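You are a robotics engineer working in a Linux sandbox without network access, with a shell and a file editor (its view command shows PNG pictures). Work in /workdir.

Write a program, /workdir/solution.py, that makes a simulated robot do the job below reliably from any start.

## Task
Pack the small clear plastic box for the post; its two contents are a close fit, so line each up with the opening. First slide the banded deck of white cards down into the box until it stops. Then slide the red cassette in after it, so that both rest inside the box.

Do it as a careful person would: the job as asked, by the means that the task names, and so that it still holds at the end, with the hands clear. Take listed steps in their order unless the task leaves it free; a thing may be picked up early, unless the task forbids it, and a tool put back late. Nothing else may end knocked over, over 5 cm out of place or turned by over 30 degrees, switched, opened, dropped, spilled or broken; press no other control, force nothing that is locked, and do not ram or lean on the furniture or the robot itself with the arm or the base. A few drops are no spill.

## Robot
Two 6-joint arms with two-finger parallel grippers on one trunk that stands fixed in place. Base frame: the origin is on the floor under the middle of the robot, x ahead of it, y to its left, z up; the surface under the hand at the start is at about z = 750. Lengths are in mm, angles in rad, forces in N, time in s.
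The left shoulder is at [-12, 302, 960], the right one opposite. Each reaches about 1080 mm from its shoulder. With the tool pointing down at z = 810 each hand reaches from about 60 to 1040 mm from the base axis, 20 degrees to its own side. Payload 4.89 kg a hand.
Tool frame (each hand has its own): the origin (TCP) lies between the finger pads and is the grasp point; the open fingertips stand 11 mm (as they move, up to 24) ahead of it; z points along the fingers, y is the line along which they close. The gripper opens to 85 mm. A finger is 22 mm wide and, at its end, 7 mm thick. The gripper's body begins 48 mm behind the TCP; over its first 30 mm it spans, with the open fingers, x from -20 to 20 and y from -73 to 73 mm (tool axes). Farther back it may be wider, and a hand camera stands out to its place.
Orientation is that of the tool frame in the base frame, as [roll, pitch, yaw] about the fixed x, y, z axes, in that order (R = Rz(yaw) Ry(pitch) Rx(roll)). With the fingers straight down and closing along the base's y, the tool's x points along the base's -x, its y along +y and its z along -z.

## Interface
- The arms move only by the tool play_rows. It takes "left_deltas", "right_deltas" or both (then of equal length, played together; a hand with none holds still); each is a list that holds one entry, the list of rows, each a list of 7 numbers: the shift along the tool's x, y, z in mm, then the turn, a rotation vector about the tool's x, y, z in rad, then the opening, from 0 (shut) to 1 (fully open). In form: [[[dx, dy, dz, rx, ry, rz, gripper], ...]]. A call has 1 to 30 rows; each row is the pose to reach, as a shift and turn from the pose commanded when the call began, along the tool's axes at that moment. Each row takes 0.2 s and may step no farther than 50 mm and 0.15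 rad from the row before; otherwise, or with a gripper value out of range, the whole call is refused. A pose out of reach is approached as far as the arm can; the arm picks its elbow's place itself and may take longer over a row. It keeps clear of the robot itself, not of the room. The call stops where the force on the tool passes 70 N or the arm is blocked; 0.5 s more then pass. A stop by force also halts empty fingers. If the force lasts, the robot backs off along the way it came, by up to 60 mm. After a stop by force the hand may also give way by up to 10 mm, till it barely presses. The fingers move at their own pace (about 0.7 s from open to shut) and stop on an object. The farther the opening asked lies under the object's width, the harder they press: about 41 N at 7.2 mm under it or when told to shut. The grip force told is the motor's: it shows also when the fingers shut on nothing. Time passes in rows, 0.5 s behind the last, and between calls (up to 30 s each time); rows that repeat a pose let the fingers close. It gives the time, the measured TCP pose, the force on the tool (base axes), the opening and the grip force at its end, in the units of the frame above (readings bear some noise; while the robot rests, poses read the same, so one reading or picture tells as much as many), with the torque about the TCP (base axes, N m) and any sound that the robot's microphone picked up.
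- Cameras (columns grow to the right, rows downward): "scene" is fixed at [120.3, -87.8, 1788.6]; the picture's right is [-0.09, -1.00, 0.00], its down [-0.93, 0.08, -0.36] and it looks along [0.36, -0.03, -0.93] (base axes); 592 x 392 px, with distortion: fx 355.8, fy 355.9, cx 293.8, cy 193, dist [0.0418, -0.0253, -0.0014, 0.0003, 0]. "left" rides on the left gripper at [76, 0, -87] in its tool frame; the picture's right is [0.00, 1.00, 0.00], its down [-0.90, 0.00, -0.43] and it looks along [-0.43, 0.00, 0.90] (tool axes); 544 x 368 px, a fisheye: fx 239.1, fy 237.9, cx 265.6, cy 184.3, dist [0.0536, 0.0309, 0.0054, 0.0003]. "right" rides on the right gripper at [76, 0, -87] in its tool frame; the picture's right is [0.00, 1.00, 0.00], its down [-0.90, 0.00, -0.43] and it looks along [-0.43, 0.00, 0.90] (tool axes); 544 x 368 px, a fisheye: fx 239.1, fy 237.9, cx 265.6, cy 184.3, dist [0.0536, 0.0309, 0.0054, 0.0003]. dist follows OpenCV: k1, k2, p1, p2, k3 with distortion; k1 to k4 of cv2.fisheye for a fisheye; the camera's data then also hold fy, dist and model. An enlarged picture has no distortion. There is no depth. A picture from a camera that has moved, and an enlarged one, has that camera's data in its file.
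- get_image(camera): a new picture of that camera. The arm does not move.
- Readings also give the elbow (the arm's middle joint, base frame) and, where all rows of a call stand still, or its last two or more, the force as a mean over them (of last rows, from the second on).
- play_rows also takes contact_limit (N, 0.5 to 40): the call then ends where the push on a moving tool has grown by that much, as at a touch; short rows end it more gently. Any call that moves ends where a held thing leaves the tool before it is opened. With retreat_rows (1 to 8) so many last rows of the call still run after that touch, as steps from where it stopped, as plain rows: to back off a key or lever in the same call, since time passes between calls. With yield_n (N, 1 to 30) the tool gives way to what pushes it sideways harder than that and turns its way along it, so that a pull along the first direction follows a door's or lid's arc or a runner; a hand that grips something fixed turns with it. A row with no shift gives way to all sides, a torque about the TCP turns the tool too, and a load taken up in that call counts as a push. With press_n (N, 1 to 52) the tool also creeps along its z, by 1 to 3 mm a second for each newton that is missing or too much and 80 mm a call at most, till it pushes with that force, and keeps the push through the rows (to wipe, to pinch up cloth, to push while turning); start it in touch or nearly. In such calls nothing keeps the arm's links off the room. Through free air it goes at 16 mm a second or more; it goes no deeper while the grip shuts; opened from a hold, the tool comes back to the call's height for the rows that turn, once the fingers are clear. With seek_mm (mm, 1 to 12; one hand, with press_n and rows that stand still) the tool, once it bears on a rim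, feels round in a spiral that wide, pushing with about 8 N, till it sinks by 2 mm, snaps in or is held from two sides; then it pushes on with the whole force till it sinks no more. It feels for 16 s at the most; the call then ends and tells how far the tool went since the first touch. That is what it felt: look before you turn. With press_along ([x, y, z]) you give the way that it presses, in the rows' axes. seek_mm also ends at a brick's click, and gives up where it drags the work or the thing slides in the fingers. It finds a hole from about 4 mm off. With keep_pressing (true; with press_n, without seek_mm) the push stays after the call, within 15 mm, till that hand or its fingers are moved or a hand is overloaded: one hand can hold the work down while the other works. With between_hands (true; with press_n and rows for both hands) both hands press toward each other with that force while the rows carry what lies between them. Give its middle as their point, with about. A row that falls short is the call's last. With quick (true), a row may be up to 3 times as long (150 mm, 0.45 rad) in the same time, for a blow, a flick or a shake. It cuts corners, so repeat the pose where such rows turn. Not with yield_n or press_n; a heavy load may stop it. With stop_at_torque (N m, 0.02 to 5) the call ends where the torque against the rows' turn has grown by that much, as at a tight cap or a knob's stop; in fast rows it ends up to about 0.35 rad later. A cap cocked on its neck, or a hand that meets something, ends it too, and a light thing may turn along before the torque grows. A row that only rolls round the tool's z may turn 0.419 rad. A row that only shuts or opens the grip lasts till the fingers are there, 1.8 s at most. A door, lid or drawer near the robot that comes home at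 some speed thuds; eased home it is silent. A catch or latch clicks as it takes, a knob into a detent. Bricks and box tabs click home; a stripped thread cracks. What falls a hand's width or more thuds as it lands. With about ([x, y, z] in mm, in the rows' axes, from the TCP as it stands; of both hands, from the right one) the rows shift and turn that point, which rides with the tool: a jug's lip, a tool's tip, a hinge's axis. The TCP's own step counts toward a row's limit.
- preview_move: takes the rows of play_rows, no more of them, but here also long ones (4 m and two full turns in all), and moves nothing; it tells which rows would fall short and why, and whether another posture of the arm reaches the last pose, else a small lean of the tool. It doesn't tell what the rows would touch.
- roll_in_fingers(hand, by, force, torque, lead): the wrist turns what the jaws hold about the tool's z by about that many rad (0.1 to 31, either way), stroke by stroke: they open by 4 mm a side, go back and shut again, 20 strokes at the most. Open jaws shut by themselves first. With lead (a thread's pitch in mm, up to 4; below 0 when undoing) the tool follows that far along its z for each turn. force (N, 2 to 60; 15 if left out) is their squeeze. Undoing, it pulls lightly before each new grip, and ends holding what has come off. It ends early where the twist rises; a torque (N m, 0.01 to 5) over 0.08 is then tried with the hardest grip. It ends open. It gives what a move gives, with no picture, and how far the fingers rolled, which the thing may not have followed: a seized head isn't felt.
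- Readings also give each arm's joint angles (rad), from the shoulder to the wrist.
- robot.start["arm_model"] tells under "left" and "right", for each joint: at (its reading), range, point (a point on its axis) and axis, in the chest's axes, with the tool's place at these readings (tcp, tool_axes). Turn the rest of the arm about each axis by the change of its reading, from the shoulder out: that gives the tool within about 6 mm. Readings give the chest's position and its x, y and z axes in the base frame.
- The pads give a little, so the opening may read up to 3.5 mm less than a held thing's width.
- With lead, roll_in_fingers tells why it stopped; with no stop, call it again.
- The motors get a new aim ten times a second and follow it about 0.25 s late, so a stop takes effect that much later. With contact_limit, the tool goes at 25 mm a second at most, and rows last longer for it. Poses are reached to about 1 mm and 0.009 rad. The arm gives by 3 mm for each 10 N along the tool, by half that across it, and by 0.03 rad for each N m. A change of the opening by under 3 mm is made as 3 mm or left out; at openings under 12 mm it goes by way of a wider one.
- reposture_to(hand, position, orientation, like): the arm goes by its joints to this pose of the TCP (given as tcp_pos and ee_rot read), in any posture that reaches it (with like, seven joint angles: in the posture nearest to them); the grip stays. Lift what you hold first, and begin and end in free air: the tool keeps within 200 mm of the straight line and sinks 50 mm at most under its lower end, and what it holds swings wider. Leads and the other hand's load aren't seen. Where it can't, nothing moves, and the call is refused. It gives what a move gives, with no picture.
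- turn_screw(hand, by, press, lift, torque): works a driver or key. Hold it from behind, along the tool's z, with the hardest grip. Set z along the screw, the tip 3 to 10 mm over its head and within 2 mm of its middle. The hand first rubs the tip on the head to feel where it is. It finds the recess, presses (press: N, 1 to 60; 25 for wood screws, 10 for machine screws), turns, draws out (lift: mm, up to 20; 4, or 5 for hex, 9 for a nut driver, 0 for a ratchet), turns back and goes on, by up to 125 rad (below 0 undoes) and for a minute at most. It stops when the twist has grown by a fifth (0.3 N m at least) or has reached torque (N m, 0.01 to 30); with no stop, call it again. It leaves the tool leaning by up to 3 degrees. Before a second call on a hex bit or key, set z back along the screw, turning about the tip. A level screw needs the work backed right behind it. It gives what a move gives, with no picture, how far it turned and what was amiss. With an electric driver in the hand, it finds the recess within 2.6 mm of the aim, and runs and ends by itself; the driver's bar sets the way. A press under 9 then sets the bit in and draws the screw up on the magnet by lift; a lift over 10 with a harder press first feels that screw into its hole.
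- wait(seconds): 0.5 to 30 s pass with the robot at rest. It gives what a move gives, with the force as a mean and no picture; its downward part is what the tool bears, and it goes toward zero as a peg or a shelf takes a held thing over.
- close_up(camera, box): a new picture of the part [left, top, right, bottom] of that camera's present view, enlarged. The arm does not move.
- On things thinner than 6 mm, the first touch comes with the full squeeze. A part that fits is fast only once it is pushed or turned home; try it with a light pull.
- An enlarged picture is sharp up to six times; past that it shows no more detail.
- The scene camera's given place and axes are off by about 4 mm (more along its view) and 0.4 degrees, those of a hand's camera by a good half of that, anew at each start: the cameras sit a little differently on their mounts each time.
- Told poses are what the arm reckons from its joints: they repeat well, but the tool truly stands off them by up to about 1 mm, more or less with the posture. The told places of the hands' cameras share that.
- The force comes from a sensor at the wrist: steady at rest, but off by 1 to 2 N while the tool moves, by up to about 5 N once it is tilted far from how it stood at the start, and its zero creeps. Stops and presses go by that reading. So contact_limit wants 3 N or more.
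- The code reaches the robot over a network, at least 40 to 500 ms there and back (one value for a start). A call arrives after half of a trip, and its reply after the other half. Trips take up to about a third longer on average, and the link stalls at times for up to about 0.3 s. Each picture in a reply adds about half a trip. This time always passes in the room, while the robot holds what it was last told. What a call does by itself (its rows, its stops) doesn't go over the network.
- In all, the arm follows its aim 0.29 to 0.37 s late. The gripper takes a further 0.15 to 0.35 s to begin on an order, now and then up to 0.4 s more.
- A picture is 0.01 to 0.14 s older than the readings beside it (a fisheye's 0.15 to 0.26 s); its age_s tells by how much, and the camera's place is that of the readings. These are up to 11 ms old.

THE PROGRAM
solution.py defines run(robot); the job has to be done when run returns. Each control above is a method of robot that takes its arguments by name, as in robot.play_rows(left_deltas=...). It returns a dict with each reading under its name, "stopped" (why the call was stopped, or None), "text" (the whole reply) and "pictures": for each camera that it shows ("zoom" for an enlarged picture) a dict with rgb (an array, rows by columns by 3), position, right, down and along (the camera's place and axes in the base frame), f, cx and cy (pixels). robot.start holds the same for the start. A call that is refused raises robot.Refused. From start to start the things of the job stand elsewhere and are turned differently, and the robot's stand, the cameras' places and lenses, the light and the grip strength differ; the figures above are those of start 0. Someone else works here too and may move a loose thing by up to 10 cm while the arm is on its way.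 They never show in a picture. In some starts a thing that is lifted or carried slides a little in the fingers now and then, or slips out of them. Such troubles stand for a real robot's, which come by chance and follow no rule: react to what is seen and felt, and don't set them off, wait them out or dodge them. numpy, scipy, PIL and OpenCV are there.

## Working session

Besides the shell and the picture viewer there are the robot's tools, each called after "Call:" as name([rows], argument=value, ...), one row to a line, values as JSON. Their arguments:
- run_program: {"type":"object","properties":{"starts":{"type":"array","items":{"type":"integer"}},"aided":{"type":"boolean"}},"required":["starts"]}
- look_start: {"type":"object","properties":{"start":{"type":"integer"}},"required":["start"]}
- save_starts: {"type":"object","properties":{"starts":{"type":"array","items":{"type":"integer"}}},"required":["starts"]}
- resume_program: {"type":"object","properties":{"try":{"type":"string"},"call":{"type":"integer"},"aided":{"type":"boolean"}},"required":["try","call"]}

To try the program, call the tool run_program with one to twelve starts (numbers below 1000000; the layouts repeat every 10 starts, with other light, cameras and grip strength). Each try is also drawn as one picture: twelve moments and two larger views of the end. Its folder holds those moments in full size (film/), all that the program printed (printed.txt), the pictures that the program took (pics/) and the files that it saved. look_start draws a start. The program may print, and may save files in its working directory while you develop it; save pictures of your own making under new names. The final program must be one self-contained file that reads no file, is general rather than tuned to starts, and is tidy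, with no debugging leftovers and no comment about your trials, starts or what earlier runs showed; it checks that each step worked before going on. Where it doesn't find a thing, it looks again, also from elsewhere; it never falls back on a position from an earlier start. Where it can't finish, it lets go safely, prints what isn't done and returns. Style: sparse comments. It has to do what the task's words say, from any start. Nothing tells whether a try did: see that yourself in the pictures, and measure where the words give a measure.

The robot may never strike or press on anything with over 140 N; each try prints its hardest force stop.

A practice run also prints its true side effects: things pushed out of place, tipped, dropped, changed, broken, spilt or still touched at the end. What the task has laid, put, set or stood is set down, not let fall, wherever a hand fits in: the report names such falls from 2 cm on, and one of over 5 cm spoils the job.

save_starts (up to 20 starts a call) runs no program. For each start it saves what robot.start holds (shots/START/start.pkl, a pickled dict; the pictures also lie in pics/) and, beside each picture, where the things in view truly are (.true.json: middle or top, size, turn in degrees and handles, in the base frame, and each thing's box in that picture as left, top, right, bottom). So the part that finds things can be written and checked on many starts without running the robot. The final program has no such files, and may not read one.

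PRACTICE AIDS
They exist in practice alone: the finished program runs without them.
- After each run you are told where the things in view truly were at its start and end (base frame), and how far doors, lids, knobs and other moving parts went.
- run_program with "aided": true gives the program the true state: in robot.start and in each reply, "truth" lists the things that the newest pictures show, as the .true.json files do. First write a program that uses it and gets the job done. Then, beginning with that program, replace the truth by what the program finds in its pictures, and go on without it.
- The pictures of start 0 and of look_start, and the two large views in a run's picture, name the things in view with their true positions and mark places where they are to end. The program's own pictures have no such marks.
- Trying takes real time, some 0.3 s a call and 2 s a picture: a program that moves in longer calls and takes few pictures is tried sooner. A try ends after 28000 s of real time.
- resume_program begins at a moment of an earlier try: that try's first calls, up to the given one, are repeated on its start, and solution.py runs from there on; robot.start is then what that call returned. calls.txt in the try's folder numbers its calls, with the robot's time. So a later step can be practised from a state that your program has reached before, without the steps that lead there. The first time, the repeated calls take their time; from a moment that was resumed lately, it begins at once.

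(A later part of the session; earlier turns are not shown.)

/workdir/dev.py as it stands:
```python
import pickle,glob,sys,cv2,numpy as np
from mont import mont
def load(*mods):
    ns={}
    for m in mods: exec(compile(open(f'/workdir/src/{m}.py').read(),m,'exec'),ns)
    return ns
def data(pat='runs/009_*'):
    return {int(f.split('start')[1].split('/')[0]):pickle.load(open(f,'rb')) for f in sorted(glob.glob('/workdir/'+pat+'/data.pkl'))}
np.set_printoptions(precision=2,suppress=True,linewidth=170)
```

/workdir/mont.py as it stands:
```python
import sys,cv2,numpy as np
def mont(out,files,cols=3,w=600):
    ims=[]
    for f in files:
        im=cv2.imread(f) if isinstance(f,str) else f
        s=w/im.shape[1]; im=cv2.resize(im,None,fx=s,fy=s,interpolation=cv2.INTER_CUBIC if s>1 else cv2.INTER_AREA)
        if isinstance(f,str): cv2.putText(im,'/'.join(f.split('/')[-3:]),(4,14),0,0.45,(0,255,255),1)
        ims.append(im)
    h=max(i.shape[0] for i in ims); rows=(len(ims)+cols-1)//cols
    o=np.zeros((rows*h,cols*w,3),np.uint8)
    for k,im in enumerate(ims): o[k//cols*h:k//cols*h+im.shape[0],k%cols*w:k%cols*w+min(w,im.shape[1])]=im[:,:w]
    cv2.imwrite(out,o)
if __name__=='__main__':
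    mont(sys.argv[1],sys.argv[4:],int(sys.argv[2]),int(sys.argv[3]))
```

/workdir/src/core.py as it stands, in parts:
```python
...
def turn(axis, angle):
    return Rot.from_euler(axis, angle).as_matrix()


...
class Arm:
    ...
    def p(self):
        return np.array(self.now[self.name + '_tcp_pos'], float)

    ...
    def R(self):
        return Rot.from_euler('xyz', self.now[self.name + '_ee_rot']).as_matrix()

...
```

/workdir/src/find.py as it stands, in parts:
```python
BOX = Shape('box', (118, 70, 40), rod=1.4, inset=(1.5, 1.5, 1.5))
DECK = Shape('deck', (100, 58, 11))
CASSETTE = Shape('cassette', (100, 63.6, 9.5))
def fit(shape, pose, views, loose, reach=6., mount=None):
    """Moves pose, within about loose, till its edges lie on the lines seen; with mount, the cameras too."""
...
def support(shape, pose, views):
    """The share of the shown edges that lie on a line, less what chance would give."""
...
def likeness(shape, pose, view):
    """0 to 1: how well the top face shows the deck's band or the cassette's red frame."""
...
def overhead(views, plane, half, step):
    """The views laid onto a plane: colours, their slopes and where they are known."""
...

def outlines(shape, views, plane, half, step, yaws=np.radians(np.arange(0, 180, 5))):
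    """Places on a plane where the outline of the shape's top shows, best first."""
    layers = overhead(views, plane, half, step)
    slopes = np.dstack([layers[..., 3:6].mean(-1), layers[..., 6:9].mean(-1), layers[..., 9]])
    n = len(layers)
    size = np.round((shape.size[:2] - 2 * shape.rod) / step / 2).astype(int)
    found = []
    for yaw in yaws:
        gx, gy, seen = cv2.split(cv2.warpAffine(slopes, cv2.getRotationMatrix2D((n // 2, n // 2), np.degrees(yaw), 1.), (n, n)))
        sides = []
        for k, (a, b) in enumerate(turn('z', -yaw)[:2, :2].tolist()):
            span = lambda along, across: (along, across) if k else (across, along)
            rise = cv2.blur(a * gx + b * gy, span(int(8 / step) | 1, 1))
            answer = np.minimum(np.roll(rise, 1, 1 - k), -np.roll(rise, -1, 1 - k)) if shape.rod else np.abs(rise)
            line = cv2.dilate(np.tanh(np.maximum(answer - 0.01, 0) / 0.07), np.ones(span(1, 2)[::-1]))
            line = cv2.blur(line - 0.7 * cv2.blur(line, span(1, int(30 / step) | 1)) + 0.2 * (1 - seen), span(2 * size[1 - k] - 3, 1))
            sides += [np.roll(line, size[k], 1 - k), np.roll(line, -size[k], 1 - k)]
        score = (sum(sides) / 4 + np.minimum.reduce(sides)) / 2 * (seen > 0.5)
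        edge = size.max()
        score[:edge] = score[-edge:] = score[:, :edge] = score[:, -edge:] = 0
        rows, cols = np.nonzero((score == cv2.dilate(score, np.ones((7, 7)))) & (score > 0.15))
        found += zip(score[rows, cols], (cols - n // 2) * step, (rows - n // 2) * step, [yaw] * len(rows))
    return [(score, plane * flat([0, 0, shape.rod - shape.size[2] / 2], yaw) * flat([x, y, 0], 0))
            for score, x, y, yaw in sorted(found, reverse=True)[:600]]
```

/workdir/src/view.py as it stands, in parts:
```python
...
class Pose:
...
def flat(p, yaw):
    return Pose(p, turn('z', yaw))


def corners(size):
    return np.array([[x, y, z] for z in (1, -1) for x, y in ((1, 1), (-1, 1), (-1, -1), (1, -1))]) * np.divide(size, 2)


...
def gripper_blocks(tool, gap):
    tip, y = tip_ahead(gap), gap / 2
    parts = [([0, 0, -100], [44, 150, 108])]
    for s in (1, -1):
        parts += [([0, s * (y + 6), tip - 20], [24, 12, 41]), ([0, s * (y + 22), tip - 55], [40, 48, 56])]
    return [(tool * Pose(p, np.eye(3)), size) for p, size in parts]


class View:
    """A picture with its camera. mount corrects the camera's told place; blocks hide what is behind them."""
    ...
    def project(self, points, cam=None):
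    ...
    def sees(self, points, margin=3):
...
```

```bash
cd /workdir && python3 - <<'E'
s=open('/workdir/src/find.py').read()
a=s.index('def outlines')
s=s[:a]+'''def outline_score(shape, slopes, yaw, step):
    """For each cell, in axes turned by yaw: how well the shape's outline shows round it."""
    n = len(slopes)
    size = np.round((shape.size[:2] - 2 * shape.rod) / step / 2).astype(int)
    gx, gy, seen = cv2.split(cv2.warpAffine(slopes, cv2.getRotationMatrix2D((n // 2, n // 2), np.degrees(yaw), 1.), (n, n)))
    sides = []
    for k, (a, b) in enumerate(turn('z', -yaw)[:2, :2].tolist()):
        span = lambda along, across: (along, across) if k else (across, along)
        rise = cv2.blur(a * gx + b * gy, span(int(8 / step) | 1, 1))
        answer = np.minimum(np.roll(rise, 1, 1 - k), -np.roll(rise, -1, 1 - k)) if shape.rod else np.abs(rise)
        line = cv2.dilate(np.tanh(np.maximum(answer - 0.01, 0) / 0.06), np.ones(span(1, 2)[::-1]))
        line = cv2.blur(line - 0.7 * cv2.blur(line, span(1, int(30 / step) | 1)) + 0.2 * (1 - seen), span(2 * size[1 - k] - 3, 1))
        sides += [np.roll(line, size[k], 1 - k), np.roll(line, -size[k], 1 - k)]
    score = (2 * sum(sides) / 4 + np.minimum.reduce(sides)) / 3 * (seen > 0.5)
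    edge = size.max()
    score[:edge] = score[-edge:] = score[:, :edge] = score[:, -edge:] = 0
    return score


def outlines(shape, views, plane, half, step, yaws):
    """Poses with their middle on a plane where the shape's outline shows."""
    top = shape.size[2] / 2 - shape.rod
    levels = [overhead(views, plane * flat([0, 0, z], 0), half, step) for z in ((top, -top) if shape.rod else (top,))]
    levels = [np.dstack([m[..., 3:6].mean(-1), m[..., 6:9].mean(-1), m[..., 9]]) for m in levels]
    found = []
    for yaw in yaws:
        score = sum(outline_score(shape, slopes, yaw, step) for slopes in levels) / len(levels)
        cells = np.argwhere((score == cv2.dilate(score, np.ones((7, 7)))) & (score > 0.15))
        found += [(score[row, col], yaw, col - len(score) // 2, row - len(score) // 2) for row, col in cells]
    return [(score, plane * flat([0, 0, 0], yaw) * flat([x * step, y * step, 0], 0)) for score, yaw, x, y in sorted(found)[:-600:-1]]


def spot(shape, views, planes, half, loose, yaws=np.radians(np.arange(0, 180, 5)), keep=5):
    """The likeliest poses of a shape near some planes, as (rating, pose), best first."""
    facing = lambda pose: max(views, key=lambda v: v.sees(pose(corners(shape.size))).sum())
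    found = [f for plane in planes for f in outlines(shape, views, plane, half, 2. if half > 150 else 1.5, yaws)]
    found = sorted(found, key=lambda f: -f[0])[:600]
    found.sort(key=lambda f: -f[0] * (0.2 + likeness(shape, f[1], facing(f[1]))))
    tried, rated = [], []
    for _, pose in found:
        if len(tried) < keep and all(np.linalg.norm(pose.p - p) > 12 for p in tried):
            tried.append(pose.p)
            pose = fit(shape, pose, [facing(pose)], loose)
            rated.append((rating(shape, pose, [facing(pose)]), pose))
    return sorted(rated, key=lambda f: -f[0])


def rating(shape, pose, views):
    return support(shape, pose, views) * min(1., 0.3 + max(likeness(shape, pose, v) for v in views))
'''
open('/workdir/src/find.py','w').write(s)
E
cat > t_find.py <<'E'
from dev import *
import time
globals().update(load('core','view','fit','find'))
D=data()
N={DECK:'banded card deck',CASSETTE:'cassette',BOX:'clear card box'}
def show(s,sh,R,t,t0,n=4):
    c=np.array(t.get('centre',t.get('top')))
    print(s,sh.name[:4],'%.1fs'%(time.time()-t0),''.join(' | %5.1f %5.1f° r%.2f z%.0f'%(np.linalg.norm(F.p[:2]-c[:2]),(np.degrees(F.yaw)-t['yaw']+90)%180-90,r,F.p[2]) for r,F in R[:n]))
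mode=sys.argv[1]
for s in D:
  if mode=='box':
    ds=[d for d in D[s] if d['tag']=='tile']; V=[View(d['pic']) for d in ds]
    t0=time.time(); R=spot(BOX,V,[flat([550,-50,790],0)],800,[10,10,15,0,0,.2],keep=8); show(s,BOX,R,ds[0]['truth'][N[BOX]],t0)
    d=[d for d in D[s] if d['tag']=='scenebox'][0]; t=d['truth'][N[BOX]]
    t0=time.time(); R=spot(BOX,[View(d['pic'])],[flat([*t['top'][:2],790],0)],110,[10,10,15,0,0,.2]); show(' z',BOX,R,t,t0)
    d=[d for d in D[s] if d['tag']=='box'][-1]
    t0=time.time(); R=spot(BOX,[View(d['pic'],blocks=gripper_blocks(Pose(d['p'],d['R']),d['gap']))],[flat([*t['top'][:2],z],0) for z in range(770,830,10)],110,[10,10,15,0,0,.2]); show(' h',BOX,R,t,t0)
  else:
    for sh in (DECK,CASSETTE):
      for d in D[s]:
        if d['tag']==N[sh]:
            t=d['truth'][N[sh]]; v=View(d['pic'],blocks=gripper_blocks(Pose(d['p'],d['R']),d['gap']))
            t0=time.time(); R=spot(sh,[v],[flat([*t['centre'][:2],755],0)],150,[10,10,3,0,0,.2]); 
            print('%.0f vis%d'%(d['p'][2],v.sees(flat(t['centre'],np.radians(t['yaw']))(corners(sh.size))).sum()),end=' ');show(s,sh,R,t,t0,3)
E
python3 t_find.py box; python3 t_find.py items
```

```text
20 box 2.9s  |   8.3  -0.3° r0.60 z800 | 567.0  24.0° r0.44 z785 | 581.7  24.6° r0.43 z788 | 575.7  28.7° r0.39 z797
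 z box 0.1s  |   8.4  -0.4° r0.70 z799 |  26.2  -0.6° r0.37 z800 |  18.6  -1.4° r0.36 z791 |  37.6  89.6° r0.35 z783
 h box 0.7s  |   2.3   0.1° r0.64 z798 |  25.6  -0.1° r0.56 z799 |   4.0   0.1° r0.56 z808 |  12.6   0.1° r0.49 z808
21 box 2.9s  |   8.2  -0.0° r0.59 z799 | 546.8 -63.1° r0.42 z795 | 593.5 -57.3° r0.36 z785 |  21.8  89.4° r0.34 z791
 z box 0.1s  |   7.0  -0.0° r0.72 z804 |   8.5  -0.1° r0.45 z804 |  17.7  -1.4° r0.37 z792 |  25.1  89.1° r0.36 z797
 h box 0.7s  |   5.6  -0.0° r0.68 z801 |   2.1   0.0° r0.63 z809 |  19.4  -0.2° r0.54 z801 |  37.9  90.0° r0.31 z802
22 box 2.9s  |   6.2   0.1° r0.57 z793 | 513.6 -71.0° r0.48 z781 | 558.1 -62.7° r0.37 z779 | 628.3 -57.5° r0.34 z805
 z box 0.1s  |   7.1   0.1° r0.73 z795 |  12.3   0.3° r0.39 z818 |  12.9  -0.2° r0.39 z786 |  30.3 -90.0° r0.35 z781
 h box 0.7s  |   1.3  -0.1° r0.64 z802 |  25.0  -0.2° r0.56 z802 |   2.3  -0.1° r0.54 z811 |   2.1  -0.2° r0.53 z795
23 box 2.9s  |  11.1  -0.1° r0.55 z795 | 667.8  25.1° r0.44 z762 | 691.7  27.2° r0.39 z780 | 614.1  25.5° r0.34 z765
 z box 0.1s  |   7.6   0.1° r0.75 z801 |  27.8   0.1° r0.42 z799 |   8.9  -1.6° r0.37 z792 |  32.6  89.9° r0.32 z777
 h box 0.7s  |   1.8  -0.0° r0.65 z802 |   4.6  -0.1° r0.58 z811 |  23.4  -0.4° r0.55 z803 |  36.1  89.8° r0.36 z813
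26 box 3.3s  |   4.8   0.1° r0.56 z792 | 669.8 -51.9° r0.49 z789 | 505.6 -69.1° r0.48 z796 | 543.9 -61.0° r0.48 z776
 z box 0.2s  |   5.2   0.0° r0.73 z792 |  15.7  -0.2° r0.40 z787 |  38.3 -89.9° r0.35 z782 |   4.9   0.2° r0.32 z827
 h box 0.9s  |   1.3  -0.1° r0.64 z802 |   2.7  -0.3° r0.58 z794 |   1.1  -0.2° r0.55 z811 |  24.0  -0.4° r0.55 z802
27 box 3.0s  |   8.8   0.0° r0.63 z791 |  21.4  -0.3° r0.40 z800 |   7.0  -0.7° r0.36 z779 |  33.0  -0.3° r0.36 z800
 z box 0.1s  |   6.7  -0.3° r0.70 z799 |  22.2  -0.3° r0.45 z802 |   6.9  -0.8° r0.40 z780 |  29.6 -89.6° r0.36 z770
 h box 0.7s  |   3.7  -0.1° r0.66 z801 |  27.1  -0.3° r0.59 z801 |   4.9  -0.1° r0.56 z810 |  40.4 -89.9° r0.36 z822
28 box 2.8s  |   6.8  -2.7° r0.46 z789 | 800.6 -68.5° r0.37 z751 | 857.8 -69.5° r0.32 z746 | 807.2 -68.6° r0.31 z778
 z box 0.1s  |   4.6   0.1° r0.63 z798 |  26.7  89.7° r0.30 z755
 h box 0.7s  |   1.9  -0.2° r0.68 z802 |   3.0  -0.1° r0.63 z811 |  23.3  -0.3° r0.55 z803 |   4.1  -0.2° r0.50 z802
29 box 3.0s  |   5.6   0.1° r0.57 z802 | 658.5  22.0° r0.28 z789 | 592.6  19.5° r0.25 z772 | 938.4  20.2° r0.22 z803
 z box 0.1s  |   5.4   0.0° r0.68 z803 |  29.2   0.2° r0.39 z799 |  25.4   0.0° r0.36 z800 |  39.4  90.0° r0.31 z786
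 h box 0.7s  |   2.0  -0.2° r0.67 z800 |   3.5  -0.3° r0.56 z810 |  24.3  -0.5° r0.55 z801 |  38.0  89.7° r0.38 z818
34 box 3.0s  |   9.0   0.3° r0.59 z797 |  10.2   0.2° r0.44 z797 |  31.0   0.3° r0.37 z798 |  29.1 -89.9° r0.34 z786
 z box 0.1s  |   8.5   0.2° r0.66 z798 |  13.7   0.3° r0.42 z799 |  31.2   0.4° r0.37 z795 |  26.6  89.9° r0.37 z750
 h box 0.7s  |   2.0  -0.1° r0.67 z804 |  25.2  -0.3° r0.55 z804 |   6.5  -0.2° r0.49 z804 |  34.9 -90.0° r0.39 z814
35 box 3.0s  |   6.9   0.1° r0.57 z790 |  12.1   0.0° r0.40 z793 | 575.4 -64.8° r0.29 z786 | 647.5  25.4° r0.27 z806
 z box 0.1s  |   7.7  -0.1° r0.69 z795 |  25.4  -0.2° r0.41 z796 |  39.9  89.9° r0.33 z790 |  31.8  89.9° r0.30 z788
 h box 0.7s  |   5.1   0.1° r0.75 z805 |  34.6 -89.4° r0.35 z803 |  40.2 -89.7° r0.35 z807 |  15.8 -89.6° r0.33 z782
900 vis8 20 deck 0.7s  |   3.8   0.3° r0.24 z753 |  69.3   9.3° r0.18 z755 |  25.3  -0.0° r0.15 z754
830 vis3 20 deck 0.7s  |  33.0  -0.1° r0.20 z752 |  47.9  -0.5° r0.15 z755 |  63.0  -0.1° r0.12 z752
795 vis6 20 deck 0.7s  |  37.9  -0.3° r0.18 z752 |  51.8 -34.2° r0.14 z755 |  37.0 -89.5° r0.11 z750
901 vis8 20 cass 1.7s  |   0.5   3.8° r0.56 z752 |  23.1  89.6° r0.21 z752 |  31.3   8.2° r0.20 z754
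830 vis8 20 cass 1.7s  |  20.3   0.0° r0.59 z748 |   1.9   2.8° r0.50 z750 |  50.2  10.3° r0.22 z752
795 vis6 20 cass 1.6s  |  36.3 -12.0° r0.24 z758 |   5.5  -0.1° r0.24 z760 |  38.5   8.7° r0.18 z755
898 vis8 21 deck 0.7s  |  98.3 -56.6° r0.33 z753 |   4.2   0.1° r0.28 z754 |  19.4   0.2° r0.21 z755
830 vis8 21 deck 0.7s  |   6.0   0.4° r0.86 z754 |  19.7   0.2° r0.37 z754 |  71.5  -4.2° r0.19 z755
795 vis6 21 deck 0.7s  |   1.8   0.3° r0.20 z754 |  37.3   0.1° r0.15 z755 |  19.7   0.4° r0.14 z754
900 vis8 21 cass 1.8s  |   7.4   0.2° r0.61 z753 |  40.9   0.9° r0.25 z754 |  14.9  -3.8° r0.24 z753
830 vis8 21 cass 1.7s  |  18.9   0.4° r0.47 z753 |   4.5   3.1° r0.43 z753 |  25.2  -0.5° r0.27 z753
795 vis6 21 cass 1.6s  |  43.9   0.4° r0.25 z753 |  48.1 -78.9° r0.19 z753 |   6.1   0.2° r0.15 z753
900 vis8 22 deck 0.7s  |   2.1  -1.1° r0.54 z756 | 132.1  -6.7° r0.13 z754 |  55.0  29.1° r0.13 z750
830 vis8 22 deck 0.7s  |   1.7  -0.2° r0.74 z754 |  21.9  -0.3° r0.27 z754 |  78.2 -10.6° r0.24 z755
796 vis4 22 deck 0.6s  |  96.5  88.5° r0.08 z756 |  92.4 -24.8° r0.05 z755 | 142.1  55.5° r0.04 z755
899 vis8 22 cass 2.0s  |   3.8  -0.6° r0.48 z744 |  37.9  58.5° r0.09 z755 | 111.0  -0.3° r0.08 z756
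830 vis8 22 cass 2.5s  |   1.0  -0.3° r0.76 z751 |  23.4  -1.4° r0.26 z751 |  39.1   0.1° r0.23 z753
795 vis6 22 cass 1.7s  |  38.0  -0.7° r0.37 z753 |  33.0   0.6° r0.28 z753 |  39.1  89.9° r0.17 z750
899 vis8 23 deck 0.7s  |   1.7   0.1° r0.54 z757 |  31.7  -0.3° r0.12 z757 |  25.0 -66.6° r0.07 z757
830 vis8 23 deck 0.7s  |   2.1   0.2° r0.85 z756 |  17.9   2.3° r0.25 z747 |  70.9   0.1° r0.09 z756
795 vis2 23 deck 0.7s  |  65.7   8.2° r0.19 z755 |  60.8 -63.1° r0.13 z755 |  67.7  82.1° r0.07 z755
900 vis8 23 cass 1.8s  |   1.8  -0.4° r0.61 z743 |  15.2   5.3° r0.17 z750 |  34.2  -9.2° r0.16 z755
830 vis8 23 cass 1.9s  |  10.0  -0.1° r0.52 z743 |  43.1  -0.5° r0.33 z753 |  64.3  -1.2° r0.17 z753
794 vis6 23 cass 1.8s  |   3.9  -0.0° r0.25 z754 |  37.8 -89.4° r0.21 z755 |  33.2  -5.1° r0.20 z753
901 vis8 26 deck 0.7s  |   0.6  -0.3° r0.72 z756 |  37.1  22.6° r0.16 z756 |  71.8  58.0° r0.10 z755
831 vis4 26 deck 0.7s  |   1.5   0.1° r0.85 z756 |  31.8   5.4° r0.23 z756 |  95.7 -83.5° r0.14 z755
795 vis6 26 deck 0.7s  |   1.3  -0.1° r0.80 z756 |  31.3   9.9° r0.21 z755 |  26.9   9.7° r0.17 z755
898 vis8 26 cass 1.7s  |   4.8  -1.1° r0.50 z744 |  40.9   6.3° r0.19 z755 |   9.8  18.5° r0.12 z752
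830 vis8 26 cass 1.7s  |   2.2  -0.1° r0.70 z752 |  43.1  -0.5° r0.33 z755 |  13.4  -2.0° r0.28 z753
795 vis6 26 cass 1.7s  |  48.8  -0.2° r0.30 z755 |   4.4   3.0° r0.30 z751 |  54.9  -0.3° r0.22 z754
900 vis8 27 deck 0.7s  |   2.1  -1.1° r0.68 z754 |   6.5   0.6° r0.13 z753 |  31.3  -0.3° r0.11 z753
830 vis8 27 deck 0.7s  |   2.8  -0.6° r0.70 z754 |  73.7  -0.9° r0.21 z755 |  23.6  -0.9° r0.15 z754
795 vis6 27 deck 0.7s  |   2.2  -0.6° r0.23 z754 |  25.7  -0.5° r0.22 z757 |  19.7  -0.5° r0.20 z753
901 vis8 27 cass 1.8s  |   1.2   0.6° r0.52 z741 |  17.1   0.6° r0.14 z752 |  18.4  26.1° r0.09 z757
830 vis8 27 cass 1.7s  |   4.5  -0.1° r0.64 z749 |  18.0  -0.0° r0.50 z752 |  22.1  -0.0° r0.25 z749
795 vis6 27 cass 1.7s  |   3.7  -0.2° r0.50 z751 |  48.5 -27.5° r0.22 z756 |  23.1  89.9° r0.14 z754
900 vis8 28 deck 0.7s  |   2.0  -0.4° r0.77 z756 |  24.2  -0.4° r0.59 z756 |   8.4   0.9° r0.20 z755
830 vis8 28 deck 0.7s  |   2.1  -0.3° r0.85 z756 |  55.8 -35.9° r0.12 z756 |  11.0  20.8° r0.11 z753
796 vis6 28 deck 0.7s  |   3.3  -0.2° r0.19 z756 |  91.6   3.0° r0.13 z755 |  94.7   5.9° r0.13 z755
899 vis8 28 cass 1.7s  |   1.7   0.1° r0.53 z754 |  34.7   5.6° r0.19 z753 |  84.3  39.7° r0.17 z754
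829 vis8 28 cass 1.7s  |   2.6   0.1° r0.44 z754 |  30.5 -89.9° r0.15 z750 |  40.9  89.8° r0.14 z753
795 vis6 28 cass 1.6s  |  42.9 -89.8° r0.23 z757 |  35.1 -87.9° r0.18 z755 |  65.6  76.2° r0.13 z755
901 vis8 29 deck 0.7s  |   1.3   0.1° r0.25 z754 |  81.8  24.7° r0.14 z755 |  74.8 -64.1° r0.10 z755
830 vis8 29 deck 0.7s  |   1.7   0.1° r0.49 z754 |   9.3  -0.4° r0.39 z752 |  63.1  -0.1° r0.10 z755
796 vis6 29 deck 0.7s  |  13.2   0.1° r0.18 z754 |  41.8 -31.3° r0.14 z755 |  33.3 -89.3° r0.08 z760
901 vis8 29 cass 1.6s  |   4.4   3.6° r0.53 z752 |  25.2  -0.6° r0.27 z750 | 121.7   1.7° r0.19 z748
830 vis8 29 cass 1.6s  |   5.7   0.2° r0.60 z750 |  18.7  -1.1° r0.42 z750 |  37.1   6.0° r0.30 z753
900 vis8 34 deck 0.7s  |   1.3  -0.2° r0.58 z757 |  30.8  -0.2° r0.10 z756 |  27.9  -1.1° r0.08 z756
830 vis8 34 deck 0.7s  |   0.8  -0.2° r0.54 z758 |  70.6  -0.3° r0.20 z755 |  71.9   0.2° r0.11 z755
795 vis6 34 deck 0.7s  |   1.0  -0.2° r0.25 z758 |  65.1  -0.4° r0.17 z758 |  97.3  19.7° r0.06 z755
901 vis8 34 cass 1.6s  |   0.7   0.3° r0.61 z744 |  48.6   1.2° r0.21 z755 |  23.7  31.1° r0.14 z755
830 vis8 34 cass 1.6s  |   3.6   0.3° r0.57 z746 |  37.1   0.1° r0.28 z756 |  23.8 -89.8° r0.22 z750
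794 vis6 34 cass 1.6s  |  42.2  87.7° r0.24 z755 |  19.7 -88.7° r0.20 z753 |  50.8  84.5° r0.16 z754
828 vis8 35 deck 0.7s  |   3.9   0.1° r0.85 z760 |  29.4  -9.0° r0.13 z759 |  68.9  12.5° r0.08 z755
796 vis4 35 deck 0.7s  |   3.9  -0.0° r0.77 z760 |  28.3 -89.8° r0.10 z755 |  26.6   0.0° r0.08 z755
897 vis8 35 cass 1.7s  |   3.8   0.7° r0.83 z758 |  31.1   3.4° r0.14 z757 |  66.9  56.1° r0.10 z755
830 vis8 35 cass 2.5s  |   2.0   0.1° r0.86 z757 |  68.7   0.7° r0.32 z755 |  32.3   7.1° r0.26 z759
795 vis6 35 cass 1.8s  |   2.2   0.3° r0.58 z751 |  80.5  87.3° r0.27 z755 |  37.5   3.6° r0.26 z757
```

```bash
cd /workdir && cat > t_blk.py <<'E'
from dev import *
globals().update(load('core','view','fit','find'))
D=data(); ims=[]
for s in D:
    print(s,[tuple(np.percentile(d['pic']['rgb'].reshape(-1,3),0.3,axis=0).astype(int).tolist()) for d in D[s] if d['cam']=='right' and d['tag'] in('survey','cassette','fingers','banded card deck')])
for s,k in((20,-1),(20,-2),(20,-3),(23,-3),(21,-3),(22,-3)):
    d=D[s][k]; v=View(d['pic'],blocks=gripper_blocks(Pose(d['p'],d['R']),d['gap']))
    g=np.stack([*np.meshgrid(np.arange(-200,120,1.),np.arange(-120,120,1.)),np.full((240,320),40.)],-1); P=Pose(d['p'],d['R'])(g)
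    im=cv2.remap(v.rgb,v.project(P).astype(np.float32),None,cv2.INTER_LINEAR)[...,::-1].copy()
    im=(255*(im/255)**.6).astype(np.uint8)
    c,_=cv2.findContours(v.sees(P).astype(np.uint8),cv2.RETR_LIST,cv2.CHAIN_APPROX_NONE); cv2.drawContours(im,c,-1,(255,0,0),1); ims.append(im)
mont('pics/m.png',ims,3,640)
# cassette marks
acc=[]
for s in D:
    for d in D[s]:
        if d['tag']=='cassette' and 820<d['p'][2]<840:
            t=d['truth']['cassette']; v=View(d['pic']); bx=[b for b in D[s] if b['tag']=='box']
            tb=bx[0]['truth']['clear card box']; m=np.zeros(6)
            fit(BOX,flat([*tb['top'][:2],802],np.radians(tb['yaw'])),[View(b['pic'],blocks=gripper_blocks(Pose(b['p'],b['R']),b['gap'])) for b in bx],[9,9,9,0,0,.1],mount=m)
            v=View(d['pic'],m); P=flat([*t['centre'][:2],759.5],np.radians(t['yaw']))
            g=np.stack([*np.meshgrid(np.arange(-60,60,.2),np.arange(40,-40,-.2)),np.zeros((400,600))],-1)
            im=cv2.remap(v.rgb,v.project(P(g)).astype(np.float32),None,cv2.INTER_LINEAR)[...,::-1].copy()
            for x in(-50,50): im[:,int((x+60)*5)]=(255,0,0)
            for y in(-32,32): im[int((40-y)*5)]=(255,0,0)
            acc.append(im)
mont('pics/m2.png',acc[:6],3,600)
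E
python3 t_blk.py
```

```text
20 [(0, 0, 0), (23, 32, 19), (45, 46, 28), (31, 35, 21), (22, 31, 18), (35, 37, 22), (29, 31, 18), (23, 32, 19), (23, 32, 19)]
21 [(0, 0, 0), (24, 31, 14), (47, 46, 26), (41, 42, 23), (23, 30, 15), (27, 30, 15), (32, 32, 12), (22, 28, 9), (23, 30, 11)]
22 [(0, 0, 0), (19, 27, 16), (43, 46, 28), (26, 33, 22), (21, 30, 18), (23, 28, 17), (26, 30, 18), (19, 27, 17), (19, 28, 17)]
23 [(0, 0, 0), (23, 31, 19), (48, 47, 27), (30, 33, 19), (22, 30, 17), (38, 36, 21), (34, 31, 18), (26, 35, 21), (22, 31, 18)]
26 [(0, 0, 0), (22, 31, 19), (45, 46, 28), (30, 37, 22), (25, 34, 21), (37, 39, 24), (39, 38, 23), (27, 37, 23), (23, 33, 20)]
27 [(0, 0, 0), (23, 34, 21), (49, 52, 31), (38, 44, 27), (25, 37, 23), (29, 36, 22), (35, 40, 25), (26, 38, 24), (22, 34, 21)]
28 [(0, 0, 0), (25, 34, 16), (45, 44, 26), (40, 40, 23), (25, 34, 17), (29, 34, 19), (29, 35, 19), (21, 28, 11), (23, 31, 12)]
29 [(0, 0, 0), (28, 37, 16), (50, 50, 29), (39, 42, 24), (23, 32, 18), (32, 35, 20), (26, 35, 18), (26, 36, 19)]
34 [(0, 0, 0), (20, 28, 16), (40, 41, 23), (34, 40, 23), (23, 33, 19), (33, 33, 19), (24, 32, 19), (24, 33, 20), (21, 30, 17)]
35 [(0, 0, 0), (43, 38, 19), (32, 34, 19), (27, 33, 18), (50, 39, 21), (39, 33, 17), (30, 36, 20), (27, 32, 17)]
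```

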